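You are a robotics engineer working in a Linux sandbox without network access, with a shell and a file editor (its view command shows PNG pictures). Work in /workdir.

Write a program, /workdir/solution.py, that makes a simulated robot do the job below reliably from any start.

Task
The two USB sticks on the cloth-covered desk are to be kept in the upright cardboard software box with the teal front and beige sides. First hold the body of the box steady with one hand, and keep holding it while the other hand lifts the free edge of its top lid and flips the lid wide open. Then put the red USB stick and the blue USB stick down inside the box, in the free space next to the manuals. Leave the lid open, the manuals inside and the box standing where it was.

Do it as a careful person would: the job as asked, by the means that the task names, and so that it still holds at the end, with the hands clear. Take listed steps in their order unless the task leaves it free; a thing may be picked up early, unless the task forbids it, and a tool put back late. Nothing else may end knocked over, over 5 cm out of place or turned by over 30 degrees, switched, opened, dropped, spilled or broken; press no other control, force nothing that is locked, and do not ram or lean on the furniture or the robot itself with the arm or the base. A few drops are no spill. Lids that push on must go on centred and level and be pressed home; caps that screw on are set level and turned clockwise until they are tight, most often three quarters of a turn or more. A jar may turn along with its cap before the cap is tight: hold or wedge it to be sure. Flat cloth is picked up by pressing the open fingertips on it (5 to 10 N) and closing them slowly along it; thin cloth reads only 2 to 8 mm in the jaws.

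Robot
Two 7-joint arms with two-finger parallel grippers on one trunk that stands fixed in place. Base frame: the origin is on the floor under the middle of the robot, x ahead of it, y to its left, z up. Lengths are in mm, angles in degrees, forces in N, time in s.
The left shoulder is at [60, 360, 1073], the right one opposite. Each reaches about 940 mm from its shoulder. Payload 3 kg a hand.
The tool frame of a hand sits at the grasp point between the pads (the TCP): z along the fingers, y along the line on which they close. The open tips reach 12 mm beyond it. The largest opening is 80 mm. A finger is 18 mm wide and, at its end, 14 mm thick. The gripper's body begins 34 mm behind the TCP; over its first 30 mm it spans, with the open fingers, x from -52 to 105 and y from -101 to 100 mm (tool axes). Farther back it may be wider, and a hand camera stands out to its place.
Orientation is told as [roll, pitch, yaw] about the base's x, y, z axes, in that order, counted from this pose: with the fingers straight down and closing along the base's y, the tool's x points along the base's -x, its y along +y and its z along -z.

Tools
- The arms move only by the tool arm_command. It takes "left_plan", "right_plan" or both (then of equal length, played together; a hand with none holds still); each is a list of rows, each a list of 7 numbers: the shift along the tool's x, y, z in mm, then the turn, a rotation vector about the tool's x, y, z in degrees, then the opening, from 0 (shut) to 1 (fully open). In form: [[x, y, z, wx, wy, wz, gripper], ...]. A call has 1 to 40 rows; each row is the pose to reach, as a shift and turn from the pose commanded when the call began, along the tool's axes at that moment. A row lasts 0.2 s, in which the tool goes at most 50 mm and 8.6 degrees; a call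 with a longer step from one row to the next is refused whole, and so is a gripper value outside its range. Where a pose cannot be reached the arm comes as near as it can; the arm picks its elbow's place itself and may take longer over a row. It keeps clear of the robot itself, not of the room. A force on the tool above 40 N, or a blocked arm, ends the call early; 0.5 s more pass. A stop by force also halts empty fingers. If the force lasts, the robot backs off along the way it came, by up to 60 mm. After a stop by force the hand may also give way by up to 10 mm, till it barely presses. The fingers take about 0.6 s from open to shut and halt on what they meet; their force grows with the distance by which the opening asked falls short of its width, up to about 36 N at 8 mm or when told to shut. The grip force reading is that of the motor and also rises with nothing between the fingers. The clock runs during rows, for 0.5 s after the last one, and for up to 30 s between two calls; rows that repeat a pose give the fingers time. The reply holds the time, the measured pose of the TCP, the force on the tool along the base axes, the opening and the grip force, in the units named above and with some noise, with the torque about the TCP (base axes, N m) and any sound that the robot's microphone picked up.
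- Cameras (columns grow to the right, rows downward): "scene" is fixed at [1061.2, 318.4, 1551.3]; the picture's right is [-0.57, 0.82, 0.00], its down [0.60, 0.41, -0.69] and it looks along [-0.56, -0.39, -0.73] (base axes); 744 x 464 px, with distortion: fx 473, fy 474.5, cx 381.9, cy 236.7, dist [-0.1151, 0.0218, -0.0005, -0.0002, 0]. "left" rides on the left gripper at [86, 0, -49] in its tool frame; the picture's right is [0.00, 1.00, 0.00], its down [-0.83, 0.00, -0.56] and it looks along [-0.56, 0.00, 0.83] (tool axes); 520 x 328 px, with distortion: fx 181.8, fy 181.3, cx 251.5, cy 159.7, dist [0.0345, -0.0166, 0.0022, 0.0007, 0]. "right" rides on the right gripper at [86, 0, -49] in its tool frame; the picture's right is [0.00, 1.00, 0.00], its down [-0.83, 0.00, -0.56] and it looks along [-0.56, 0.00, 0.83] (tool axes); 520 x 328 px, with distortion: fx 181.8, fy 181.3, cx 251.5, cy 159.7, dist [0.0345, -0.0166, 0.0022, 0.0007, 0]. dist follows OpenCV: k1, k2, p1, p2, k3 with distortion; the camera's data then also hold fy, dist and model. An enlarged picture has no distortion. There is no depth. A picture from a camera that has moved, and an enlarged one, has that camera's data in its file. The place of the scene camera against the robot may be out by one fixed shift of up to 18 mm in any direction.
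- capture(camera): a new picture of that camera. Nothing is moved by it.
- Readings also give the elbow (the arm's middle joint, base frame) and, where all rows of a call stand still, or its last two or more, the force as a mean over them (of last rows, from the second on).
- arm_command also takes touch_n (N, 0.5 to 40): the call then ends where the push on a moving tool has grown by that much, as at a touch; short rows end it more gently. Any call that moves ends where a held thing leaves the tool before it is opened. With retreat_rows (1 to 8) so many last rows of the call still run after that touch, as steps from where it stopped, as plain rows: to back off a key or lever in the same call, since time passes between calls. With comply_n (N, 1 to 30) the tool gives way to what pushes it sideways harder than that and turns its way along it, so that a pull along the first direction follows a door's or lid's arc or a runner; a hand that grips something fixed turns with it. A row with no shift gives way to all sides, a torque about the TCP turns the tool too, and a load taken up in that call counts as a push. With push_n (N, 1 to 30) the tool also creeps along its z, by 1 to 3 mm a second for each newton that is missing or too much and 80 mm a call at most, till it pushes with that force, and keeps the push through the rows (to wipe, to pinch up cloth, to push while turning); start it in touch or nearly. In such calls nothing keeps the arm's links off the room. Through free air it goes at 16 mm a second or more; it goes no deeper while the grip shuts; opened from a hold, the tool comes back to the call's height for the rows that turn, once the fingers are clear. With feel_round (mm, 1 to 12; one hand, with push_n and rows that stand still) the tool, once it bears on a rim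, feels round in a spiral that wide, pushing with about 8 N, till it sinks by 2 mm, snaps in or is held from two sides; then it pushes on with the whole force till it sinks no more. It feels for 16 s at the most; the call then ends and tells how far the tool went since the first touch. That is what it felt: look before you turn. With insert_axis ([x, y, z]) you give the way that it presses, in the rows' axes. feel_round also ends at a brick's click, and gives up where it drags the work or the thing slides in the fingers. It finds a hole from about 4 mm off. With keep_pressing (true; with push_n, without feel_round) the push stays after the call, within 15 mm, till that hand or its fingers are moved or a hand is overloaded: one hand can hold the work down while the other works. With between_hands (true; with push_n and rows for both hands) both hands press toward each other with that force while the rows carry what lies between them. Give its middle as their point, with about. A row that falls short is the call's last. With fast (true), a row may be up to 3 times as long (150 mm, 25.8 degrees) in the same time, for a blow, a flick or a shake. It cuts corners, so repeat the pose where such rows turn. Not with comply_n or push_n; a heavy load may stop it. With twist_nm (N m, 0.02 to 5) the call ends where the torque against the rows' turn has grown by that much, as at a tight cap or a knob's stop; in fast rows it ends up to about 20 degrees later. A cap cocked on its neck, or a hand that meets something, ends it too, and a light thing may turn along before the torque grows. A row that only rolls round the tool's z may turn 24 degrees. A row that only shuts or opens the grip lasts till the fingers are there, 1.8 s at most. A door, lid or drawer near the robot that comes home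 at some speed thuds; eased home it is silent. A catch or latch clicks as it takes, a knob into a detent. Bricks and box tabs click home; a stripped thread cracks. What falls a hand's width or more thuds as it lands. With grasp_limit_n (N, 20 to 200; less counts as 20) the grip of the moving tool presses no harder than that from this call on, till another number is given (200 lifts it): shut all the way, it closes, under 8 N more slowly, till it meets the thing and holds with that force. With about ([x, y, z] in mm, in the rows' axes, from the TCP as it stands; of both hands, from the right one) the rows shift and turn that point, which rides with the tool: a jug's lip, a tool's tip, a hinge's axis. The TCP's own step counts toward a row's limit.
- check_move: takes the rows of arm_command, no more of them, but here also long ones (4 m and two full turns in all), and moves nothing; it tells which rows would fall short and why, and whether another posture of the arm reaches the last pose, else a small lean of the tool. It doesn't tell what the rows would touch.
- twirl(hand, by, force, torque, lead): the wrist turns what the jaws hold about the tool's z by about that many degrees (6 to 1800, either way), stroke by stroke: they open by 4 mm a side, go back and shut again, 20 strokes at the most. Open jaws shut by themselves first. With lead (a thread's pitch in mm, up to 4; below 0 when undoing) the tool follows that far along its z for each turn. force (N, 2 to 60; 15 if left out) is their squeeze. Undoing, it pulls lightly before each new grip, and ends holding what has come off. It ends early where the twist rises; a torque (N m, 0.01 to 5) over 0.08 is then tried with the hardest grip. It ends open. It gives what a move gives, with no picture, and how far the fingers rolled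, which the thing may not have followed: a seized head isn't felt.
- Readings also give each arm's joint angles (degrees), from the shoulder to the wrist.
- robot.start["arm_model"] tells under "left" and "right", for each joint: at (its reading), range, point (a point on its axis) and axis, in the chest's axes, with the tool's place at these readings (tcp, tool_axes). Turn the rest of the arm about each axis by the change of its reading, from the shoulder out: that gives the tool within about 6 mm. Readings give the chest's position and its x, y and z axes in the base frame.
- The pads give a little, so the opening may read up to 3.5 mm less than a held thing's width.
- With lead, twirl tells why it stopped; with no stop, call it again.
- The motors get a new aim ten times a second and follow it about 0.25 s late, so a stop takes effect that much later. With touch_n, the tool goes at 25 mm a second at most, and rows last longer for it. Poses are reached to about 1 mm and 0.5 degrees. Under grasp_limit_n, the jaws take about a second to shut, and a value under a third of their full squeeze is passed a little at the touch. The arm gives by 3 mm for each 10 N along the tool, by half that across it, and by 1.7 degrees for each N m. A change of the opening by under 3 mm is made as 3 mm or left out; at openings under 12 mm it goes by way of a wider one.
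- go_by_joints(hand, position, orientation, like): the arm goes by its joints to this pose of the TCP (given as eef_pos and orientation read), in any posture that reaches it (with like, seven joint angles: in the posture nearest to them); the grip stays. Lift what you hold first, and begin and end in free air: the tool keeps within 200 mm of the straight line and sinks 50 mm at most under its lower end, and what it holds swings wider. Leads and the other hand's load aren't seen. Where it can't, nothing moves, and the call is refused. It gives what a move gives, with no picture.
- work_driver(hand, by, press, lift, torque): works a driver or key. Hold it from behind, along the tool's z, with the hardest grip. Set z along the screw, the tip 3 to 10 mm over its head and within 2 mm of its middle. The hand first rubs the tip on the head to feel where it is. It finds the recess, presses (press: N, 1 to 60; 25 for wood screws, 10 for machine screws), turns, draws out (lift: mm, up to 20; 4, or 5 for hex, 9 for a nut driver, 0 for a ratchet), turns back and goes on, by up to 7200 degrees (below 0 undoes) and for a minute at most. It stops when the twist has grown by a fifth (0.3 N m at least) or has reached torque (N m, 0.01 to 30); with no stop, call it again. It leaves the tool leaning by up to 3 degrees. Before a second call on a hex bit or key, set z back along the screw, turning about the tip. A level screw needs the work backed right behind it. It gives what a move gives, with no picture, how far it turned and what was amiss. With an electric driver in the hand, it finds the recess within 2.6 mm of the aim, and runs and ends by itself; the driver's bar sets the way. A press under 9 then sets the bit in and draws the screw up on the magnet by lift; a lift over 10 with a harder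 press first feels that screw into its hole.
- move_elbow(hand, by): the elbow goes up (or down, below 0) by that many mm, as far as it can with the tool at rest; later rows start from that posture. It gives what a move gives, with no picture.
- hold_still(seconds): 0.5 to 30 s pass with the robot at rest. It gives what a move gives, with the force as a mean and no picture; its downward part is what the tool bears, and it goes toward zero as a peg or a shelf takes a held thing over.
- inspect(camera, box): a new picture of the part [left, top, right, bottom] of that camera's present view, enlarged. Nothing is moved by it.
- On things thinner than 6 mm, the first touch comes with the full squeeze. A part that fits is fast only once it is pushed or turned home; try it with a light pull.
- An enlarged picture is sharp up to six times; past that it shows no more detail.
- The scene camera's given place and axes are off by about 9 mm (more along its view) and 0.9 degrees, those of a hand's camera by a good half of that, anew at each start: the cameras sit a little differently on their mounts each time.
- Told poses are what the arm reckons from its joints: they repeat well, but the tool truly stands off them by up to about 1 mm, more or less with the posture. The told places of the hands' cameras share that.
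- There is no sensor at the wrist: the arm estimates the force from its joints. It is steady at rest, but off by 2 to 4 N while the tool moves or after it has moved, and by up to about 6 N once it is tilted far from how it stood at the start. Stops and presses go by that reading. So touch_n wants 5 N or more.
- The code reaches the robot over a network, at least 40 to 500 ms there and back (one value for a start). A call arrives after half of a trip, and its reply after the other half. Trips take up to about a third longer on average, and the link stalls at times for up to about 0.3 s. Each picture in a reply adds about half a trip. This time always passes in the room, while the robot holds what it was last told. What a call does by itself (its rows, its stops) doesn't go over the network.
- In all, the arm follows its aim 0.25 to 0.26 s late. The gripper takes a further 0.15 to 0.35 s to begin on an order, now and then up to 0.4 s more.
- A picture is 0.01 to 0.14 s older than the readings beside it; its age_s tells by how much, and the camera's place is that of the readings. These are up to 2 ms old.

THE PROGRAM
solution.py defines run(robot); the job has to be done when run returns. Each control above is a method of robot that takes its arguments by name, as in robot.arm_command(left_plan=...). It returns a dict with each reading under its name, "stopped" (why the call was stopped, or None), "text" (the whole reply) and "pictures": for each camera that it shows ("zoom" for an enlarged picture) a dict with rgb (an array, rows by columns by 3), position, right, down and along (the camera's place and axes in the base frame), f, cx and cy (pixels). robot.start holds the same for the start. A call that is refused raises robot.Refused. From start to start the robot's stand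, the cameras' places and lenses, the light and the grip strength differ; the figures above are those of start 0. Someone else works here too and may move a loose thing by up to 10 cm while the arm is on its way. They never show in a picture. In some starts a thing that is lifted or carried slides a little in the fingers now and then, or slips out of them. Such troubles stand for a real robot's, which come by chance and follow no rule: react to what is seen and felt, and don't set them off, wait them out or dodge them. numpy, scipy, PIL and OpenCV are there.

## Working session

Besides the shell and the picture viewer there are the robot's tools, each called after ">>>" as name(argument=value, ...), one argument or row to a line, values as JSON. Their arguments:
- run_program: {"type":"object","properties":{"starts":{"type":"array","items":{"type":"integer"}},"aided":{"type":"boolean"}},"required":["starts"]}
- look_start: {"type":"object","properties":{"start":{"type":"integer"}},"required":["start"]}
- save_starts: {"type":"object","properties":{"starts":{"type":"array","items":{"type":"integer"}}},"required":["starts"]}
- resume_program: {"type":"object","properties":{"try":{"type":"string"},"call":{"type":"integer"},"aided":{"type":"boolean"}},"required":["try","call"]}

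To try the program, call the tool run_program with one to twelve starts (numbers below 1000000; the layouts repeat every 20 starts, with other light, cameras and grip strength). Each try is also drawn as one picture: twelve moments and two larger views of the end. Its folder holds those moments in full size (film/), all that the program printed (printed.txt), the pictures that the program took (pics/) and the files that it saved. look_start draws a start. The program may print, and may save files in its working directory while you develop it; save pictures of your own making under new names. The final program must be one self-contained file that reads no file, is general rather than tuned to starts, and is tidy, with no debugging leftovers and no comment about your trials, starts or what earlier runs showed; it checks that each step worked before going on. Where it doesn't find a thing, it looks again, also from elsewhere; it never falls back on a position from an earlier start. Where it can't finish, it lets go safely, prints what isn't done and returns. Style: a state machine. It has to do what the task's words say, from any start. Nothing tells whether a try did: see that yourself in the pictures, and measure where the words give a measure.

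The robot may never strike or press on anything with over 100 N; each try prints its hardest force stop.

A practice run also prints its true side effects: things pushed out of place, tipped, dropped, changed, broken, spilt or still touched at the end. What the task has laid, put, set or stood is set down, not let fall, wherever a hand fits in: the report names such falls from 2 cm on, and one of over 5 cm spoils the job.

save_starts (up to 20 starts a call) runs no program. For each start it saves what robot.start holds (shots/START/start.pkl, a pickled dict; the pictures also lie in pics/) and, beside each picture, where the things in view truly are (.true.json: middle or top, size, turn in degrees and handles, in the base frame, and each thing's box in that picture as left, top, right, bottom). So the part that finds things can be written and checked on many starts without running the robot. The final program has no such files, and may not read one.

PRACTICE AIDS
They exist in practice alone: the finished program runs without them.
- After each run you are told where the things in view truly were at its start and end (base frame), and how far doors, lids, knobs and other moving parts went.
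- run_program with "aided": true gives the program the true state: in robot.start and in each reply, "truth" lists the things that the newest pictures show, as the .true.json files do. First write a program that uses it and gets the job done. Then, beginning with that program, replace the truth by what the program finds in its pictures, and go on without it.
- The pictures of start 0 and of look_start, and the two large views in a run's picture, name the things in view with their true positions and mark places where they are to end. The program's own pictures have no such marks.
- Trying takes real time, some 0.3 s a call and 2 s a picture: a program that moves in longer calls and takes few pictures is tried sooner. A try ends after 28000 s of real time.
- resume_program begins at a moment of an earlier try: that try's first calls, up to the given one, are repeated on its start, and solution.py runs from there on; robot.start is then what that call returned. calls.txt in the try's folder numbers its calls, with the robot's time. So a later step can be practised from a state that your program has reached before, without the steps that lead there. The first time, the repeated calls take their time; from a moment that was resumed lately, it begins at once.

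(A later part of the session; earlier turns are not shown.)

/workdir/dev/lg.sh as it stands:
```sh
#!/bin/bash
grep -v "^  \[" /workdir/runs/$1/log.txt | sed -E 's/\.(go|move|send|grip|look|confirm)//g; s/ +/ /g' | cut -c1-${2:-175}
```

>>> run_program(
  starts=[150,151,152,153],
)

```text
start 150: the program ran to its end; ended at 432 s after 243 calls; force stops 0; side effects: none; picture: runs/032_start150/film.png
truly, at the start (base frame, mm): software box middle [650.0, -289.0, 868.0], turned 180.0 degrees; software box lid middle [650.0, -289.0, 937.0], turned to -0.0 degrees (shut 0.0, open 170.0); usb stick middle [815.0, -50.0, 755.0], turned -90.0 degrees; usb stick middle [575.0, 130.0, 755.0], turned -90.0 degrees; handbook cover middle [661.0, -270.0, 799.0], turned to -0.0 degrees (shut 0.0, open 175.0); handbook middle [660.0, -270.0, 787.0], turned -91.0 degrees
truly, at the end (base frame, mm): software box middle [650.0, -290.0, 868.0], turned -179.0 degrees; software box lid middle [651.0, -347.0, 945.0], turned to 164.6 degrees (shut 0.0, open 170.0); usb stick middle [676.0, -308.0, 831.0], turned -180.0 degrees; usb stick middle [625.0, -310.0, 831.0], turned 1.0 degrees; right mouse button middle [663.0, -6.0, 774.0], slid to -0.0 (shut 0.0, open 1.0); computer mouse middle [627.0, 5.0, 770.0], turned -84.0 degrees; left mouse button middle [660.0, 24.0, 774.0], slid to -0.0 (shut 0.0, open 1.0); manual middle [650.0, -274.0, 867.0], turned -179.0 degrees; mouse mat middle [613.0, -18.0, 751.0], turned -90.0 degrees; manual middle [651.0, -291.0, 867.0], turned -179.0 degrees; handbook cover middle [661.0, -270.0, 799.0], turned to -0.0 degrees (shut 0.0, open 175.0); handbook middle [660.0, -270.0, 787.0], turned -91.0 degrees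; course book cover middle [660.0, -271.0, 775.0], turned to -0.0 degrees (shut 0.0, open 175.0); course book middle [660.0, -271.0, 762.0], turned -91.0 degrees; mouse cord middle [794.0, 59.0, 753.0]; keypad enter key middle [645.0, 197.0, 759.0], slid to -0.0 (shut 0.0, open 2.0)
truly, parts that move: software box lid turns from 0 (shut) to 170 (open) degrees: -0 at the start, -0 to 164.6 on the way, 164.6 at the end; handbook cover turns from 0 (shut) to 175 (open) degrees: -0 at the start, -0 to -0 on the way, -0 at the end; lid release key slides from 0 (shut) to 2 (open) mm: -0 at the start, -0 to -0 on the way, -0 at the end; right mouse button slides from 0 (shut) to 1 (open) mm: -0 at the start, -0 to -0 on the way, -0 at the end; left mouse button slides from 0 (shut) to 1 (open) mm: -0 at the start, -0 to -0 on the way, -0 at the end; keypad enter key slides from 0 (shut) to 2 (open) mm: -0 at the start, -0 to -0 on the way, -0 at the end; keypad dot key slides from 0 (shut) to 2 (open) mm: -0 at the start, -0 to -0 on the way, -0 at the end; keypad plus key slides from 0 (shut) to 2 (open) mm: -0 at the start, -0 to -0 on the way, -0 at the end
plan [811. -50. 758.  -0.] flat  left 0 28 8 0 10 
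DROP insert [24. 77. 65.]
insert: dropped
The red stick is not in the gap.
plan [ 677. -109.  760.  -88.] flat  left 0 28 0 0 10 
DROP carry.bring.travel [ 23. 192.   8.]
carry: dropped
plan [ 675. -110.  760.  -90.] flat  left 0 28 0 0 10 
plan [571. 130. 755.   0.] flat  left 0 28 0 0 10 
DROP carry.bring [-89. 414. -43.]
carry: dropped
plan [571. 130. 755.  -0.] flat  left 0 28 0 0 10 
Done: the lid is open and both sticks are in the box.
t 431.6

start 151: the program ran to its end; ended at 696 s after 475 calls; force stops 0; side effects: none; picture: runs/032_start151/film.png
truly, at the start (base frame, mm): software box middle [650.0, -239.0, 868.0], turned 180.0 degrees; software box lid middle [650.0, -239.0, 937.0], turned to -0.0 degrees (shut 0.0, open 170.0); usb stick middle [815.0, 0.0, 755.0], turned -90.0 degrees; usb stick middle [575.0, 180.0, 755.0], turned -90.0 degrees; handbook cover middle [661.0, -220.0, 799.0], turned to -0.0 degrees (shut 0.0, open 175.0)
truly, at the end (base frame, mm): software box middle [650.0, -240.0, 868.0], turned -180.0 degrees; software box lid middle [651.0, -297.0, 945.0], turned to 164.9 degrees (shut 0.0, open 170.0); usb stick middle [621.0, -257.0, 831.0], turned 0.0 degrees; usb stick middle [626.0, -261.0, 873.0], turned 0.0 degrees
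truly, parts that move: software box lid turns from 0 (shut) to 170 (open) degrees: -0 at the start, -0 to 164.9 on the way, 164.9 at the end; handbook cover turns from 0 (shut) to 175 (open) degrees: -0 at the start, -0 to -0 on the way, -0 at the end; course book cover turns from 0 (shut) to 175 (open) degrees: -0 at the start, -0 to -0 on the way, -0 at the end; right mouse button slides from 0 (shut) to 1 (open) mm: -0 at the start, -0 to -0 on the way, -0 at the end; scroll wheel turns from 0 (shut) to 360 (open) degrees: -0 at the start, -0 to -0 on the way, -0 at the end; left mouse button slides from 0 (shut) to 1 (open) mm: -0 at the start, -0 to -0 on the way, -0 at the end; keypad enter key slides from 0 (shut) to 2 (open) mm: -0 at the start, -0 to -0 on the way, -0 at the end; keypad dot key slides from 0 (shut) to 2 (open) mm: -0 at the start, -0 to -0 on the way, -0 at the end
plan [810.  -2. 756.   0.] flat  left 0 28 8 0 10 
insert: stopped in row 6 (left hand): the held thing left the tool; the commanded pose is now the measured one
plan [674. -58. 760. -89.] flat  left 0 28 0 0 10 
DROP insert [ 23. 178.  65.]
insert: dropped
plan [676. -28. 768.   9.] upright  left 2 20 0 0 2 
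DROP carry.bring [-43. 215. -83.]
carry: dropped
plan [632.  -0. 759.  46.] on edge  left 0 28 16 0 10 
carry: go_by_joints was refused: it found no way there; nothing moved
plan [570. 178. 755.   0.] flat  left 0 28 0 0 10 
DROP carry.bring [-91. 421. -46.]
carry: dropped
plan [572. 178. 753.   1.] flat  left 0 28 0 0 10 
DROP carry.bring [-73. 373. -21.]
carry: dropped
plan [577. 151. 756.   4.] flat  left 0 28 0 0 10 
carry: stopped in row 8 (left hand): the held thing left the tool; the commanded pose is now the measured one
plan [580. 113. 760.  32.] flat  left 0 28 0 0 10 
pick: stopped in row 2 (left hand): the force on the tool changed by as much as was asked; the commanded pose 
plan [580. 113. 757.  32.] flat  left 2 28 12 0 10 
pick: stopped in row 2 (left hand): the force on the tool changed by as much as was asked; the commanded pose 
plan [580. 113. 760.  32.] flat  left 0 35 0 0 10 
pick: stopped in row 2 (left hand): the force on the tool changed by as much as was asked; the commanded pose 
plan [580. 113. 758.  32.] flat  left 3 28 -8 0 2 [570. 178. 755.   0.]
plan [566. 179. 754.  -6.] flat  right 0 28 0 0 10 
Done: the lid is open and both sticks are in the box.
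t 695.8

start 152: the program ran to its end; ended at 1776 s after 661 calls; force stops 0; side effects: none; picture: runs/032_start152/film.png
truly, at the start (base frame, mm): software box middle [650.0, -239.0, 868.0], turned 180.0 degrees; software box lid middle [650.0, -239.0, 937.0], turned to -0.0 degrees (shut 0.0, open 170.0); usb stick middle [815.0, 0.0, 755.0], turned -90.0 degrees; usb stick middle [575.0, 180.0, 755.0], turned -90.0 degrees; left mouse button middle [660.0, 74.0, 774.0], slid to -0.0 (shut 0.0, open 1.0); right mouse button middle [663.0, 44.0, 774.0], slid to -0.0 (shut 0.0, open 1.0); computer mouse middle [627.0, 55.0, 770.0], turned -84.0 degrees; mouse mat middle [613.0, 32.0, 751.0], turned -90.0 degrees; keypad enter key middle [645.0, 247.0, 759.0], slid to -0.0 (shut 0.0, open 2.0); handbook cover middle [661.0, -220.0, 799.0], turned to -0.0 degrees (shut 0.0, open 175.0); keypad plus key middle [673.0, 248.0, 762.0], slid to -0.0 (shut 0.0, open 2.0); keypad minus key middle [692.0, 249.0, 764.0], slid to -0.0 (shut 0.0, open 2.0); keypad dot key middle [634.0, 265.0, 759.0], slid to -0.0 (shut 0.0, open 2.0); keypad star key middle [710.0, 250.0, 765.0], slid to -0.0 (shut 0.0, open 2.0); keypad three key middle [653.0, 266.0, 760.0], slid to -0.0 (shut 0.0, open 2.0); keypad six key middle [672.0, 267.0, 762.0], slid to -0.0 (shut 0.0, open 2.0)
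truly, at the end (base frame, mm): software box middle [650.0, -240.0, 868.0], turned 179.0 degrees; software box lid middle [649.0, -296.0, 946.0], turned to 163.5 degrees (shut 0.0, open 170.0); usb stick middle [757.0, -87.0, 755.0], turned 114.0 degrees; usb stick middle [623.0, -257.0, 831.0], turned 180.0 degrees; right mouse button middle [663.0, 44.0, 774.0], slid to -0.0 (shut 0.0, open 1.0); computer mouse middle [627.0, 55.0, 770.0], turned -84.0 degrees; left mouse button middle [660.0, 74.0, 774.0], slid to -0.0 (shut 0.0, open 1.0); manual middle [650.0, -223.0, 867.0], turned 179.0 degrees; mouse mat middle [613.0, 32.0, 751.0], turned -90.0 degrees; manual middle [650.0, -239.0, 867.0], turned 179.0 degrees; handbook cover middle [661.0, -220.0, 799.0], turned to -0.0 degrees (shut 0.0, open 175.0); handbook middle [660.0, -220.0, 787.0], turned -91.0 degrees; course book cover middle [660.0, -221.0, 775.0], turned to -0.0 degrees (shut 0.0, open 175.0); course book middle [660.0, -221.0, 762.0], turned -91.0 degrees; mouse cord middle [794.0, 109.0, 753.0]; keypad enter key middle [645.0, 247.0, 759.0], slid to -0.0 (shut 0.0, open 2.0)
truly, parts that move: software box lid turns from 0 (shut) to 170 (open) degrees: -0 at the start, -0 to 163.5 on the way, 163.5 at the end; left mouse button slides from 0 (shut) to 1 (open) mm: -0 at the start, -0 to -0 on the way, -0 at the end; right mouse button slides from 0 (shut) to 1 (open) mm: -0 at the start, -0 to -0 on the way, -0 at the end; keypad enter key slides from 0 (shut) to 2 (open) mm: -0 at the start, -0 to -0 on the way, -0 at the end; handbook cover turns from 0 (shut) to 175 (open) degrees: -0 at the start, -0 to -0 on the way, -0 at the end; keypad plus key slides from 0 (shut) to 2 (open) mm: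 -0 at the start, -0 to -0 on the way, -0 at the end; keypad minus key slides from 0 (shut) to 2 (open) mm: -0 at the start, -0 to -0 on the way, -0 at the end; keypad dot key slides from 0 (shut) to 2 (open) mm: -0 at the start, -0 to -0 on the way, -0 at the end
stopped in row 2 (left hand): the force on the tool changed by as much as was asked; the commanded pose 
plan [751. -89. 754.  24.] flat  left 3 35 -12 0 4.5 [791. -27. 755.   7.]
pick: stopped in row 2 (left hand): the force on the tool changed by as much as was asked; the commanded pose 
plan [751. -89. 753.  24.] flat  left 3 40 -12 0 2 [791. -27. 755.   7.]
pick: stopped in row 2 (left hand): the force on the tool changed by as much as was asked; the commanded pose 
plan [751. -89. 755.  24.] flat  left 3 40 -12 0 2 [791. -27. 755.   7.]
pick: stopped in row 2 (left hand): the force on the tool changed by as much as was asked; the commanded pose 
plan [750. -90. 756.  24.] flat  left 3 35 -12 0 4.5 [791. -27. 755.   7.]
pick: stopped in row 2 (left hand): the force on the tool changed by as much as was asked; the commanded pose 
plan [751. -89. 754.  24.] flat  left 3 35 -12 0 4.5 [791. -27. 755.   7.]
pick: stopped in row 2 (left hand): the force on the tool changed by as much as was asked; the commanded pose 
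plan [751. -89. 754.  24.] flat  left 3 40 -12 0 2 [791. -27. 755.   7.]
pick: stopped in row 2 (left hand): the force on the tool changed by as much as was asked; the commanded pose 
plan [751. -89. 752.  24.] flat  left 3 40 -12 0 2 [791. -27. 755.   7.]
pick: stopped in row 2 (left hand): the force on the tool changed by as much as was asked; the commanded pose 
No grasp reaches the red stick.
plan [751. -89. 757.  23.] flat [  0. -10.] left 3 35 -12 0 4.5 [791. -27. 755.   7.]
pick: stopped in row 2 (left hand): the force on the tool changed by as much as was asked; the commanded pose 
plan [751. -89. 755.  24.] flat  left 3 35 -12 0 4.5 [791. -27. 755.   7.]
pick: stopped in row 2 (left hand): the force on the tool changed by as much as was asked; the commanded pose 
plan [751. -89. 754.  24.] flat  left 3 40 -12 0 2 [791. -27. 755.   7.]
pick: stopped in row 2 (left hand): the force on the tool changed by as much as was asked; the commanded pose 
plan [751. -89. 754.  24.] flat  left 3 35 -12 0 4.5 [791. -27. 755.   7.]
pick: stopped in row 2 (left hand): the force on the tool changed by as much as was asked; the commanded pose 
find_stick: given up
plan [569. 180. 754.  -0.] flat  left 0 28 0 0 10 
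DROP carry.bring [-63. 340. -59.]
carry: dropped
plan [578. 134. 758. -24.] flat  left 0 28 0 0 10 
DROP insert [-24. 229.  47.]
insert: dropped
plan [623. -54. 761.  90.] flat  left 2 28 0 0 10 
Not done: put the red stick in the box
t 1776.0

start 153: the program ran to its end; ended at 581 s after 361 calls; force stops 0; side effects: none; picture: runs/032_start153/film.png
truly, at the start (base frame, mm): software box middle [650.0, -239.0, 868.0], turned 180.0 degrees; software box lid middle [650.0, -239.0, 937.0], turned to -0.0 degrees (shut 0.0, open 170.0); usb stick middle [815.0, 0.0, 755.0], turned -90.0 degrees; usb stick middle [575.0, 180.0, 755.0], turned -90.0 degrees; monitor screen middle [1017.0, 250.0, 1033.0], turned to -0.0 degrees (shut -6.0, open 15.0)
truly, at the end (base frame, mm): software box middle [650.0, -238.0, 868.0], turned 179.0 degrees; software box lid middle [649.0, -295.0, 945.0], turned to 164.0 degrees (shut 0.0, open 170.0); usb stick middle [653.0, -254.0, 813.0], turned 43.0 degrees; usb stick middle [603.0, -252.0, 831.0], turned 0.0 degrees; right mouse button middle [663.0, 44.0, 774.0], slid to -0.0 (shut 0.0, open 1.0); computer mouse middle [627.0, 55.0, 770.0], turned -84.0 degrees; left mouse button middle [660.0, 74.0, 774.0], slid to -0.0 (shut 0.0, open 1.0); manual middle [651.0, -221.0, 867.0], turned 179.0 degrees; mouse mat middle [613.0, 32.0, 751.0], turned -90.0 degrees; manual middle [650.0, -238.0, 867.0], turned 179.0 degrees; handbook cover middle [661.0, -220.0, 799.0], turned to -0.0 degrees (shut 0.0, open 175.0); handbook middle [660.0, -220.0, 787.0], turned -91.0 degrees; course book cover middle [660.0, -221.0, 775.0], turned to -0.0 degrees (shut 0.0, open 175.0); mouse cord middle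 [794.0, 109.0, 753.0]; course book middle [660.0, -221.0, 762.0], turned -91.0 degrees; keypad enter key middle [645.0, 247.0, 759.0], slid to -0.0 (shut 0.0, open 2.0)
truly, parts that move: software box lid turns from 0 (shut) to 170 (open) degrees: -0 at the start, -0 to 164 on the way, 164 at the end; monitor screen turns from -6 (shut) to 15 (open) degrees: -0 at the start, -0 to -0 on the way, -0 at the end; handbook cover turns from 0 (shut) to 175 (open) degrees: -0 at the start, -0 to -0 on the way, -0 at the end; right mouse button slides from 0 (shut) to 1 (open) mm: -0 at the start, -0 to -0 on the way, -0 at the end; scroll wheel turns from 0 (shut) to 360 (open) degrees: -0 at the start, -0 to -0 on the way, -0 at the end; left mouse button slides from 0 (shut) to 1 (open) mm: -0 at the start, -0 to -0 on the way, -0 at the end; keypad enter key slides from 0 (shut) to 2 (open) mm: -0 at the start, -0 to -0 on the way, -0 at the end; keypad dot key slides from 0 (shut) to 2 (open) mm: -0 at the start, -0 to -0 on the way, -0 at the end
plan [808.  -3. 754.  -0.] flat  left 0 28 8 0 10 
pick: the red stick is no longer where it was
plan [810. -83. 752.  -4.] flat  right 0 12 0 -6 10 [808.  -3. 754.  -0.]
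plan [806.  -7. 755.  -0.] flat  left 0 28 12 0 10 
DROP carry.bring [ 95. 230. -76.]
carry: dropped
plan [766.  -2. 755.  43.] flat  left 0 28 8 0 10 
insert: the stick has slid in the fingers
The red stick has slid in the fingers.
plan [807.  -4. 754.   8.] flat  left 0 28 8 0 10 
DROP insert [ 30. 228.  65.]
insert: dropped
plan [678. -24. 785.  -2.] upright  left 1 28 0 0 2 
plan [568. 177. 755.  -0.] flat  left 0 28 0 0 10 
carry: stopped in row 5 (left hand): the held thing left the tool; the commanded pose is now the measured one
plan [567. 178. 755.  -1.] flat  left 0 28 0 0 10 
carry: stopped in row 3 (left hand): the held thing left the tool; the commanded pose is now the measured one
plan [566. 178. 756.  -1.] flat  left 0 28 0 0 10 
Done: the lid is open and both sticks are in the box.
t 581.0
```

```bash
cd /workdir && dev/lg.sh 032_start152 190 | grep -v "measure_stick\|search_stick\|CHECK_MOVE" | awk '/PLAN/{n++} n>=1' | head -120
```

```text
 PLAN Stick(pose=array([808.6, 0.1, 754.9, -0.2]), attitude='flat', lean=(np.float64(0.00027656060355941124), np.float64(0.00011502103440284924))) Grasp(side='left', quarter=0, tilt=28, skew
t=111.8 pick.travel ar l [798.2 -0.4 995.5] [ 0 28 -168] F [-1 4 -1] o 80.0 e [ 305 221 1238] 
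t=119.2 pick ar l [799.3 1. 834. ] [ 0 28 -168] F [-2 4 -1] o 35.9 e [ 333 207 1164] 
t=122.6 pick ar l [799.5 -0.3 788.6] [ 0 28 -168] F [ 0 3 -1] o 35.9 e [ 340 203 1132] 
>>> pick: the red stick is no longer where it was
t=126.1 find_stick.scan.travel ar l [800.2 0.9 995. ] [ 0 28 -168] F [-2 2 -2] o 35.9 e [ 307 223 1236] 
t=128.6 find_stick.scan.travel ar l [780.4 67.9 997.1] [ 0 25 154] F [-1 3 0] o 35.9 e [ 302 307 1286] 
t=129.7 find_stick.scan ar l [780.7 68.1 995.5] [ 0 25 154] F [-1 2 0] o 35.9 e [ 303 306 1285] 
t=131.7 find_stick.scan ar l [714.7 45.2 995.3] [ 0 25 154] F [-1 2 0] o 35.9 e [ 263 300 1322] 
t=134.4 find_stick.scan ar l [737.1 -21.9 996.4] [ 0 25 154] F [-1 3 -1] o 35.9 e [ 290 270 1286] 
t=139.8 find_stick.scan.travel ar l [761.2 16.6 995.6] [ 0 25 150] F [-3 2 -2] o 35.9 e [ 301 291 1283] 
t=141.7 find_stick.scan ar l [762.1 16.7 996.5] [ 0 25 150] F [-3 2 -1] o 35.9 e [ 301 289 1282] 
t=143.7 find_stick.scan ar l [693.4 -1.8 994.8] [ 0 25 150] F [-2 2 -2] o 35.9 e [ 263 290 1319] 
t=145.6 find_stick.scan ar l [710.7 -70.1 995.9] [ 0 25 150] F [-4 6 2] o 35.9 e [ 286 253 1283] 
t=151.0 find_stick_closely ar l [712.5 -70. 996.3] [ 0 25 150] F [-3 5 0] o 35.9 e [ 287 254 1283] 
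t=153.7 find_stick_closely ar l [693.3 -2.2 995.6] [ 0 25 150] F [0 3 0] o 35.9 e [ 262 288 1319] 
t=155.8 find_stick_closely ar l [761.7 17.2 995.9] [ 0 25 150] F [-1 3 0] o 35.9 e [ 301 291 1282] 
 raised_points 1675 1.9s
 PLAN Stick(pose=array([784.5, -53.9, 755.1, 1.4]), attitude='flat', lean=(np.float64(0.0002401367805376679), np.float64(-0.00014125570396773598))) Grasp(side='left', quarter=3, tilt=35, ske
t=166.7 pick.travel go l [783.8 -53. 995.8] [ 0 35 91] F [0 2 0] o 35.9 e [ 337 235 1193] 
t=174.8 pick ar l [785.1 -49.8 836. ] [ 0 35 91] F [0 1 1] o 80.0 e [ 355 228 1121] 
t=178.1 pick ar l [785. -52.3 791.7] [ 0 35 91] F [0 2 2] o 80.0 e [ 357 225 1084] 
t=180.9 pick ar l [784.7 -52.8 777.7] [ 0 35 91] F [0 2 2] o 80.0 e [ 357 225 1071] 
t=184.8 pick ar l [784.5 -52.8 768.2] [ 0 35 91] F [0 1 4] o 80.0 e [ 357 225 1061] STOP stopped in row 15 (left hand): the force on the tool changed by as much as was asked; the 
t=187.8 pick ar l [784.7 -52.9 768.3] [ 0 35 91] F [0 2 2] o 52.9 e [ 357 225 1061] 
t=193.7 shift ar l [808.6 2.8 795. ] [ 0 35 90] F [0 3 1] o 52.9 e [ 368 251 1079] 
t=198.7 shift.set_down ar l [808.9 2. 768.4] [ 0 35 90] F [0 3 2] o 52.9 e [ 367 250 1048] STOP stopped in row 20 (left hand): the force on the tool changed by as much as was asked; the 
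t=201.6 shift.set_down ar l [808.9 2. 768.4] [ 0 35 90] F [0 3 2] o 80.0 e [ 367 250 1048] 
t=203.3 shift.set_down ar l [808.5 2.7 798.1] [ 0 35 90] F [-2 2 0] o 80.0 e [ 368 251 1082] 
t=206.1 find_stick.scan.travel ar l [808.6 1.9 996.4] [ 0 35 90] F [-2 3 1] o 80.0 e [ 351 260 1182] 
t=213.2 find_stick.scan.travel go l [780.9 68.3 995.9] [ 0 25 154] F [-2 4 0] o 80.0 e [ 326 361 1263] 
t=214.3 find_stick.scan ar l [780.5 69.5 996. ] [ 0 25 154] F [-2 3 1] o 80.0 e [ 325 362 1263] 
t=216.3 find_stick.scan ar l [714.1 46.2 995.1] [ 0 25 154] F [-1 3 0] o 80.0 e [ 294 363 1300] 
t=218.4 find_stick.scan ar l [737. -21.7 996.3] [ 0 25 154] F [-2 3 0] o 80.0 e [ 322 323 1264] 
t=222.8 find_stick_closely ar l [738.2 -20.8 996.3] [ 0 25 154] F [-2 3 -2] o 80.0 e [ 323 323 1263] 
t=224.8 find_stick_closely ar l [713.4 45.1 995.5] [ 0 25 154] F [-1 3 0] o 80.0 e [ 294 363 1301] 
t=226.9 find_stick_closely ar l [781.6 69.7 996.1] [ 0 25 154] F [-2 3 -1] o 80.0 e [ 326 362 1262] 
 raised_points 1658 1.8s
 PLAN Stick(pose=array([802.6, 1. , 754.3, -0.1]), attitude='flat', lean=(np.float64(0.0002940487424792172), np.float64(0.00014313450682770044))) Grasp(side='left', quarter=0, tilt=28, skew=
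t=232.4 pick.travel ar l [791.5 0.3 996.2] [ 0 28 -168] F [-1 4 0] o 80.0 e [ 329 269 1235] 
t=239.8 pick ar l [793.5 0.8 834.3] [ 0 28 -168] F [ 1 2 -1] o 35.2 e [ 356 254 1162] 
t=243.2 pick ar l [793.4 1.1 788.3] [ 0 28 -168] F [-1 4 -1] o 35.2 e [ 361 247 1132] 
t=245.8 pick ar l [793.4 -0.1 775.5] [ 0 28 -168] F [-1 3 -1] o 35.2 e [ 362 245 1122] 
t=250.0 pick ar l [792.7 -0.1 765.2] [ 0 28 -168] F [ 0 2 -2] o 35.4 e [ 362 244 1115] STOP stopped in row 16 (left hand): the force on the tool changed by as much as was asked; the 
t=252.9 pick ar l [792.7 -0.2 765.2] [ 0 28 -168] F [ 0 1 -2] o 18.1 e [ 362 244 1115] 
t=254.2 carry ar l [792.3 0.7 817.7] [ 0 28 -168] F [-1 3 -2] o 0.0 e [ 357 250 1153] STOP stopped in row 3 (left hand): the held thing left the tool; the commanded pose is now the 
>>> carry: stopped in row 3 (left hand): the held thing left the tool; the commanded pose is now the measured one
t=256.8 regain ar l [792.9 1. 995.6] [ 0 28 -168] F [1 3 0] o 0.0 e [ 327 265 1235] 
t=259.3 find_stick.scan.travel ar l [765.2 70.8 996.4] [ 0 25 154] F [0 2 1] o 0.0 e [ 314 361 1278] 
t=260.4 find_stick.scan ar l [765.8 69. 995.1] [ 0 25 154] F [0 2 0] o 0.0 e [ 315 359 1276] 
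t=262.4 find_stick.scan ar l [698.2 47.4 996.1] [ 0 25 154] F [-1 2 1] o 0.0 e [ 279 356 1315] 
t=264.3 find_stick.scan ar l [721.5 -19.4 996.1] [ 0 25 154] F [-3 5 -1] o 0.0 e [ 310 321 1279] 
t=269.3 find_stick_closely ar l [721.6 -19.5 995.9] [ 0 25 154] F [-3 5 -1] o 0.0 e [ 310 321 1279] 
t=271.2 find_stick_closely ar l [698.6 45.9 995.8] [ 0 25 154] F [-2 3 1] o 0.0 e [ 280 355 1314] 
t=273.1 find_stick_closely ar l [765.6 71. 995.5] [ 0 24 154] F [0 3 0] o 0.0 e [ 315 361 1277] 
 raised_points 1728 1.8s
 PLAN Stick(pose=array([802.7, 2.3, 754.9, 12.2]), attitude='flat', lean=(np.float64(-7.974499521865422e-05), np.float64(-0.00020001695312148039))) Grasp(side='left', quarter=0, tilt=28, ske
t=278.7 pick.travel ar l [792.7 -0.4 997.2] [ 0 28 -168] F [0 3 0] o 0.0 e [ 326 263 1236] 
t=286.1 pick ar l [793.1 -0.1 834.3] [ 0 28 -168] F [0 4 1] o 34.9 e [ 353 248 1164] 
t=289.5 pick ar l [793.2 -0. 788.3] [ 0 28 -168] F [ 0 4 -1] o 34.9 e [ 358 241 1133] 
t=292.0 pick ar l [793.7 -0.8 775.4] [ 0 28 -168] F [-1 3 1] o 34.9 e [ 359 238 1122] 
t=296.2 pick ar l [794.1 -1.1 765.3] [ 0 28 -168] F [-1 3 0] o 34.9 e [ 360 238 1114] STOP stopped in row 16 (left hand): the force on the tool changed by as much as was asked; the 
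t=299.1 pick ar l [794.2 -1.1 765.3] [ 0 28 -168] F [-2 3 -1] o 18.0 e [ 360 238 1114] 
t=300.6 carry ar l [794.4 -0.3 819.1] [ 0 28 -168] F [ 0 2 -2] o 18.0 e [ 355 245 1153] 
 measure_held (array([ 3.2, 0.3, 13.8]), np.float64(23.0)) 0.1s
t=306.5 carry.bring ar l [681.3 -9.1 898.8] [ 8 -62 -101] F [-1 2 1] o 25.9 e [ 363 440 1165] 
t=309.4 carry.bring ar l [681.2 -9.3 898.7] [ 8 -62 -101] F [-1 2 2] o 0.0 e [ 363 440 1165] 
>>> carry: dropped
t=311.1 regain ar l [681. -9.2 994.5] [ 8 -62 -101] F [1 3 1] o 0.0 e [ 341 444 1217] 
t=316.2 find_stick.scan.travel ar l [659.4 61.9 996.5] [ 0 25 149] F [-1 0 -2] o 0.0 e [ 268 399 1322] 
t=317.3 find_stick.scan ar l [659.4 62. 996.3] [ 0 25 150] F [-1 0 0] o 0.0 e [ 267 398 1323] 
t=319.3 find_stick.scan ar l [591.4 45. 995.1] [ 0 25 149] F [1 3 1] o 0.0 e [ 226 385 1353] 
t=321.2 find_stick.scan ar l [607.2 -24.5 996.1] [ 0 25 149] F [-3 4 0] o 0.0 e [ 265 357 1327] 
t=326.6 find_stick.scan.travel ar l [674.4 23.3 995.8] [ 0 25 147] F [-1 4 2] o 0.0 e [ 291 383 1303] 
t=327.7 find_stick.scan ar l [674.3 22.6 995.6] [ 0 25 147] F [-1 4 1] o 0.0 e [ 291 381 1303] 
t=329.6 find_stick.scan ar l [605.4 9.3 995.4] [ 0 25 147] F [-1 4 -1] o 0.0 e [ 251 373 1337] 
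t=331.6 find_stick.scan ar l [619. -61.1 995.6] [ 0 25 147] F [-2 4 1] o 0.0 e [ 286 339 1308] 
t=336.2 find_stick_closely ar l [620.3 -62.1 996.9] [ 0 25 147] F [-2 4 2] o 0.0 e [ 286 340 1308] 
t=338.1 find_stick_closely ar l [604.7 8.4 995.1] [ 0 25 147] F [-1 2 1] o 0.0 e [ 254 377 1335] 
t=340.0 find_stick_closely ar l [674.3 23.8 995.7] [ 0 25 147] F [-2 2 0] o 0.0 e [ 292 384 1302] 
 raised_points 2171 1.9s
 PLAN Stick(pose=array([695.1, -49.2, 758.3, 83.7]), attitude='flat', lean=(np.float64(0.0008557402524037284), np.float64(0.00012159273534479167))) Grasp(side='left', quarter=2, tilt=28, ske
t=351.4 pick.travel go l [696.5 -39.4 995.4] [ 0 28 84] F [0 3 1] o 0.0 e [ 277 230 1280] 
t=358.6 pick ar l [695.5 -39.5 838.3] [ 0 28 84] F [1 3 3] o 34.9 e [ 310 208 1218] 
t=361.9 pick ar l [697. -39.5 795.1] [ 0 28 83] F [-1 0 2] o 34.9 e [ 322 204 1191] 
t=364.5 pick ar l [696.9 -39.8 781.2] [ 0 28 84] F [-1 1 2] o 34.9 e [ 325 203 1182] 
t=369.1 pick ar l [696.9 -39.8 768.3] [ 0 28 84] F [-1 3 1] o 34.9 e [ 327 202 1174] STOP stopped in row 18 (left hand): the force on the tool changed by as much as was asked; the 
t=372.0 pick ar l [696.9 -39.8 768.4] [ 0 28 84] F [-1 4 1] o 18.0 e [ 327 202 1174] 
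t=373.5 carry ar l [696.4 -39.9 824.3] [ 0 28 84] F [1 4 0] o 18.0 e [ 315 208 1209] 
 measure_held (array([ 5.9, 0.3, 12.3]), np.float64(-152.0)) 0.1s
t=379.3 carry.bring ar l [683.5 -23.4 899.6] [-46 -24 -3] F [-1 3 0] o 0.0 e [ 318 309 1266] STOP stopped in row 18 (left hand): the held thing left the tool; the commanded pose is now the t
>>> carry: stopped in row 18 (left hand): the held thing left the tool; the commanded pose is now the measured one
t=381.0 regain ar l [683.2 -23.3 995.7] [-46 -24 -3] F [-2 1 0] o 0.0 e [ 275 308 1314] 
t=385.0 find_stick.scan.travel go l [662.7 47.9 996.5] [ 0 25 148] F [-1 3 1] o 0.0 e [ 263 372 1328] 
t=386.1 find_stick.scan ar l [662.4 48.7 995.4] [ 0 25 148] F [0 3 0] o 0.0 e [ 263 372 1328] 
t=388.0 find_stick.scan ar l [593.6 31.5 995. ] [ 0 25 148] F [1 4 0] o 0.0 e [ 219 357 1358] 
t=390.0 find_stick.scan ar l [610.5 -37. 995.9] [ 0 25 148] F [-1 3 -1] o 0.0 e [ 259 333 1331] 
t=395.5 find_stick.scan.travel ar l [692.8 5.7 996.7] [ 0 25 147] F [-3 2 -2] o 0.0 e [ 296 354 1299] 
t=396.6 find_stick.scan ar l [693.7 7. 995.7] [ 0 25 147] F [-2 1 -1] o 0.0 e [ 296 354 1299] 
t=398.6 find_stick.scan ar l [623.6 -8. 994.7] [ 0 25 147] F [-2 2 0] o 0.0 e [ 258 349 1333] 
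t=400.7 find_stick.scan ar l [637.4 -76.8 996.5] [ 0 25 147] F [-1 3 0] o 0.0 e [ 288 315 1302] 
t=405.3 find_stick_closely ar l [638.1 -77.9 996.8] [ 0 25 147] F [-1 2 0] o 0.0 e [ 288 314 1302] 
t=407.3 find_stick_closely ar l [623.7 -8.1 995. ] [ 0 25 147] F [-2 1 1] o 0.0 e [ 259 349 1332] 
t=409.2 find_stick_closely ar l [692.9 6.9 995.6] [ 0 25 147] F [-1 3 -1] o 0.0 e [ 296 353 1299] 
 raised_points 1930 1.8s
 PLAN Stick(pose=array([714.6, -64.4, 757.2, 42.4]), attitude='flat', lean=(np.float64(0.00019477691386551028), np.float64(-0.0005948111366123458))) Grasp(side='left', quarter=2, tilt=28, sk
t=414.2 pick.travel ar l [ 692.6 7.2 1091.6] [ 0 25 147] F [-2 2 -1] o 0.0 e [ 267 356 1325] 
t=421.1 pick.travel go l [ 708.2 -49.6 1096.2] [ 0 28 58] F [0 2 0] o 0.0 e [ 334 237 1201] 
t=423.0 pick.travel ar l [722.7 -56.8 945.9] [ 0 28 59] F [0 0 0] o 0.0 e [ 342 233 1177] 
t=428.3 pick ar l [722.8 -58.2 837.4] [ 0 28 59] F [0 1 2] o 34.9 e [ 352 226 1129] 
t=431.4 pick ar l [721.2 -58.9 796.9] [ 0 28 58] F [1 1 3] o 34.9 e [ 355 223 1104] 
t=433.9 pick ar l [721.9 -58.1 781.6] [ 0 28 58] F [1 2 4] o 34.9 e [ 355 222 1091] 
t=438.5 pick ar l [721.5 -58.7 768.2] [ 0 28 58] F [0 2 3] o 34.9 e [ 356 221 1076] STOP stopped in row 18 (left hand): the force on the tool changed by as much as was asked; the 
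t=441.4 pick ar l [721.5 -58.7 768.4] [ 0 28 58] F [0 3 3] o 18.1 e [ 356 221 1077] 
t=442.9 carry ar l [721.6 -58.8 825. ] [ 0 28 58] F [-1 2 0] o 18.1 e [ 354 225 1121] 
 measure_held (array([ 5.9, -0.1, 12.8]), np.float64(-152.0)) 0.1s
t=447.6 carry.bring ar l [699.4 -38.2 895.4] [-35 -9 -2] F [0 5 0] o 0.0 e [ 324 290 1252] STOP stopped in row 14 (left hand): the held thing left the tool; the commanded pose is now the 
t=450.1 carry.bring ar l [699.3 -38.2 895.3] [-35 -9 -2] F [0 4 0] o 0.0 e [ 324 290 1252] 
>>> carry: dropped
t=451.8 regain ar l [699.9 -37.4 991.4] [-35 -9 -2] F [-1 3 1] o 0.0 e [ 293 296 1293] 
```

```bash
cd /workdir && dev/lg.sh 032_start151 190 | grep -B7 -A2 "STOP" | grep -v "search_stick\|CHECK_MOVE" | tail -75
```

```text
t=412.6 pick ar l [562.2 179.7 792.2] [ 0 28 -179] F [-1 0 1] o 35.1 e [ 271 277 1308] 
 measure_stick (Stick(pose=([571.2, 180.6, 754.5, 0.8]), attitude='flat', lean=(f64(-0.0002561372871288234), f64(-0.0016603533667207463))), f32(1.0)) 0.0s
t=414.1 pick ar l [561.3 180.2 776.4] [ 0 28 -179] F [ 0 -1 0] o 35.1 e [ 280 277 1299] 
t=417.4 pick ar l [561.3 180.9 765. ] [ 0 28 -179] F [ 0 -1 2] o 35.1 e [ 288 279 1292] STOP stopped in row 13 (left hand): the force on the tool changed by as much as was asked; the 
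t=420.0 pick ar l [561.3 180.9 765.1] [ 0 28 -179] F [-1 -1 1] o 17.9 e [ 288 279 1292] 
t=421.1 carry ar l [560.8 180.9 820. ] [ 0 28 -179] F [ 1 -1 -2] o 17.9 e [ 250 275 1325] 
--
t=440.4 pick.travel ar l [566.6 150.7 997.8] [ 0 28 -176] F [0 0 0] o 0.0 e [ 128 330 1391] 
t=447.4 pick ar l [566.4 149.2 836.6] [ 0 28 -176] F [ 0 -2 1] o 35.1 e [ 254 324 1333] 
 measure_stick (Stick(pose=([577.1, 153.3, 756.5, 3.9]), attitude='flat', lean=(f64(-0.00014341069815114333), f64(-0.0006340532782825209))), f32(1.0)) 0.0s
t=450.0 pick ar l [567.6 152.1 791.4] [ 0 28 -176] F [ 1 -1 0] o 35.1 e [ 284 319 1307] 
 measure_stick (Stick(pose=([576.1, 153.5, 754.9, 3.8]), attitude='flat', lean=(f64(-7.464018155893416e-05), f64(-0.001773345471970649))), f32(1.0)) 0.0s
t=451.3 pick ar l [566.2 152.6 776.2] [ 0 28 -176] F [0 1 0] o 35.1 e [ 292 317 1298] 
t=454.4 pick ar l [566.2 152.9 768.1] [ 0 28 -176] F [-1 1 1] o 35.1 e [ 297 317 1293] STOP stopped in row 13 (left hand): the force on the tool changed by as much as was asked; the 
t=457.0 pick ar l [566.2 152.8 768.2] [ 0 28 -176] F [0 1 0] o 17.9 e [ 297 317 1293] 
t=458.0 carry ar l [565.7 153.2 815.7] [ 0 28 -176] F [ 1 0 -2] o 17.9 e [ 267 321 1323] 
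 measure_held (array([ 2.2, 0. , 17.1]), np.float64(27.9)) 0.1s
t=460.5 carry.bring ar l [576.9 121.6 913. ] [ 12 12 -159] F [-1 2 -2] o 0.0 e [ 213 339 1361] STOP stopped in row 8 (left hand): the held thing left the tool; the commanded pose is now the 
>>> carry: stopped in row 8 (left hand): the held thing left the tool; the commanded pose is now the measured one
t=461.9 regain ar l [576.9 121.6 998.3] [ 11 13 -160] F [0 1 0] o 0.0 e [ 151 330 1385] 
--
 measure_stick (Stick(pose=([579.6, 112.8, 760.5, 32.4]), attitude='flat', lean=(f64(-0.0009027386719126653), f64(-0.0004537613717099546))), f32(0.90909094)) 0.2s
 raised_points 361 1.8s
 PLAN Stick(pose=array([579.6, 112.8, 760.5, 32.4]), attitude='flat', lean=(np.float64(-0.0009027386719126653), np.float64(-0.0004537613717099546))) Grasp(side='left', quarter=0, tilt=28, sk
t=475.8 pick.travel ar l [570.6 107. 998.4] [ 0 28 -148] F [ 1 1 -2] o 0.0 e [ 171 333 1379] 
t=482.6 pick ar l [570.7 107. 839.8] [ 0 28 -148] F [2 0 0] o 35.1 e [ 282 346 1312] 
 measure_stick (Stick(pose=([580.5, 115.3, 759.7, 32.3]), attitude='flat', lean=(f64(-0.0009054027667310404), f64(-0.0006486902354004222))), f32(1.0)) 0.0s
t=485.3 pick ar l [571.7 110.2 799.6] [ 0 28 -148] F [ 1 -1 2] o 35.1 e [ 304 343 1289] STOP stopped in row 2 (left hand): the force on the tool changed by as much as was asked; the c 
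>>> pick: stopped in row 2 (left hand): the force on the tool changed by as much as was asked; the commanded pose now lies on the row's line, as far along as the tool got
t=487.7 find_stick.scan.travel ar l [573.2 110.1 997.8] [ 0 28 -148] F [0 0 0] o 35.1 e [ 171 332 1379] 
--
 raised_points 621 1.9s
 PLAN Stick(pose=array([579.9, 112.8, 756.5, 32.4]), attitude='flat', lean=(np.float64(0.001594326029792006), np.float64(-0.0001128882120630969))) Grasp(side='left', quarter=2, tilt=28, skew
t=507.9 pick.travel go l [588.4 118.3 998.2] [ 0 28 44] F [ 0 -1 0] o 35.1 e [ 230 323 1349] 
t=514.9 pick ar l [588.3 118.1 836.6] [ 0 28 44] F [ 0 -1 1] o 35.1 e [ 293 310 1296] 
 measure_stick (Stick(pose=([577.5, 114.6, 762. , 32.3]), attitude='flat', lean=(f64(0.0013796672971939788), f64(-0.0008371020153127784))), f32(1.0)) 0.0s
t=517.2 pick ar l [586.1 118.8 796.6] [ 0 28 45] F [ 0 -1 0] o 35.1 e [ 309 307 1277] 
 measure_stick (Stick(pose=([578. , 114.3, 760.2, 32.3]), attitude='flat', lean=(f64(0.001616826049404083), f64(-0.0005596467851445467))), f32(1.0)) 0.0s
t=518.4 pick ar l [586.4 119.4 794.8] [ 0 28 44] F [-1 0 1] o 35.1 e [ 310 307 1276] STOP stopped in row 2 (left hand): the force on the tool changed by as much as was asked; the c 
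>>> pick: stopped in row 2 (left hand): the force on the tool changed by as much as was asked; the commanded pose now lies on the row's line, as far along as the tool got
t=520.8 find_stick.scan.travel ar l [586.1 119.5 998.6] [ 0 28 44] F [ 0 -1 -1] o 35.1 e [ 227 323 1351] 
--
 measure_stick (Stick(pose=([580.1, 112.8, 759.8, 32.4]), attitude='flat', lean=(f64(-0.0005508549371801015), f64(-0.00025036527439077237))), f32(0.95454544)) 0.1s
 raised_points 446 2.0s
 PLAN Stick(pose=array([580.1, 112.8, 759.8, 32.4]), attitude='flat', lean=(np.float64(-0.0005508549371801015), np.float64(-0.00025036527439077237))) Grasp(side='left', quarter=0, tilt=35, s
t=543.2 pick.travel ar l [569.9 108. 997.8] [ 0 35 -148] F [ 0 -1 0] o 35.1 e [ 154 307 1381] 
t=550.1 pick ar l [571.9 107.4 840. ] [ 0 35 -148] F [0 0 1] o 35.1 e [ 247 276 1327] 
 measure_stick (Stick(pose=([580.4, 115.2, 760. , 32.2]), attitude='flat', lean=(f64(-0.0005395744976381598), f64(-0.0005172752098712713))), f32(1.0)) 0.0s
t=552.9 pick ar l [572.8 109.4 799.8] [ 0 35 -147] F [-1 1 3] o 35.1 e [ 269 266 1306] STOP stopped in row 2 (left hand): the force on the tool changed by as much as was asked; the c 
>>> pick: stopped in row 2 (left hand): the force on the tool changed by as much as was asked; the commanded pose now lies on the row's line, as far along as the tool got
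t=555.4 find_stick.scan.travel ar l [573.3 109.1 997.6] [ 0 35 -148] F [0 0 0] o 35.1 e [ 157 308 1380] 
--
 PLAN Stick(pose=array([580.2, 112.8, 758. , 32.4]), attitude='flat', lean=(np.float64(0.00021017048434921173), np.float64(-0.00019690644993492263))) Grasp(side='left', quarter=3, tilt=28, s
t=576.0 pick.travel go l [579.1 114.7 998.6] [ 0 28 114] F [ 0 0 -2] o 35.1 e [ 152 321 1384] 
t=583.0 pick ar l [579.5 114.5 837.8] [ 0 28 114] F [-2 -1 0] o 80.1 e [ 253 292 1327] 
 measure_stick (Stick(pose=([579. , 113.7, 760.2, 31.8]), attitude='flat', lean=(f64(-6.678246187197694e-05), f64(-0.00023518996075402737))), f32(0.8723391)) 0.1s
t=585.4 pick ar l [577.8 115.9 795. ] [ 0 28 114] F [-2 0 0] o 80.1 e [ 282 292 1302] 
 measure_stick (Stick(pose=([579.5, 114.1, 759.5, 31.8]), attitude='flat', lean=(f64(0.0001284834505418874), f64(-0.0001960561519171427))), f32(0.8378934)) 0.7s
t=587.4 pick ar l [578.1 115.6 780.7] [ 0 28 114] F [-1 -1 -1] o 80.1 e [ 292 292 1292] 
t=591.2 pick ar l [578.8 115.7 768. ] [ 0 28 114] F [-2 -3 -1] o 80.1 e [ 301 293 1284] STOP stopped in row 16 (left hand): the force on the tool changed by as much as was asked; the 
t=593.7 pick ar l [578.9 115.6 768. ] [ 0 28 114] F [-2 -3 -2] o 54.6 e [ 301 293 1283] 
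t=600.1 shift ar l [570.4 179.9 794.8] [ 0 28 82] F [-1 -1 0] o 53.3 e [ 281 325 1311] 
t=605.0 shift.set_down ar l [570.8 179.8 766. ] [ 0 28 82] F [ 0 -2 1] o 53.3 e [ 298 324 1294] STOP stopped in row 22 (left hand): the force on the tool changed by as much as was asked; the
t=607.6 shift.set_down ar l [570.8 179.8 766. ] [ 0 28 82] F [ 0 -2 0] o 80.1 e [ 298 324 1294] 
t=609.0 shift.set_down ar l [570.4 179.6 796.4] [ 0 28 82] F [-2 -1 -1] o 80.1 e [ 279 325 1312] 
--
t=635.8 pick.travel ar r [ 556.5 179.7 1099.3] [ 0 28 174] F [-1 -1 2] o 80.1 e [ 180 -191 1325] 
t=647.7 pick ar r [556.9 178.9 833.1] [ 0 28 174] F [-1 0 1] o 35.1 e [ 222 -129 1238] 
 measure_stick (Stick(pose=([564.5, 180.1, 755.2, -6.2]), attitude='flat', lean=(f64(-6.958314482030217e-05), f64(-0.0017085358621505174))), f32(1.0)) 0.1s
t=650.2 pick ar r [555.5 180.8 790.9] [ 0 28 174] F [-2 -1 1] o 35.1 e [ 228 -117 1212] 
 measure_stick (Stick(pose=([564.7, 180.6, 755.2, -6.3]), attitude='flat', lean=(f64(-8.013148806083729e-05), f64(-0.002126602482705764))), f32(1.0)) 0.0s
t=651.6 pick ar r [554.2 181.7 776.2] [ 0 28 174] F [0 0 2] o 35.1 e [ 226 -110 1202] 
t=655.4 pick ar r [554.2 182.1 765.5] [ 0 28 174] F [-1 0 1] o 35.1 e [ 228 -108 1195] STOP stopped in row 16 (right hand): the force on the tool changed by as much as was asked; the 
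t=658.0 pick ar r [554.2 182.1 765.5] [ 0 28 174] F [0 0 2] o 17.9 e [ 228 -108 1195] 
t=659.2 carry ar r [554.7 182.1 820. ] [ 0 28 174] F [ 0 -2 1] o 17.9 e [ 221 -123 1229] 
```

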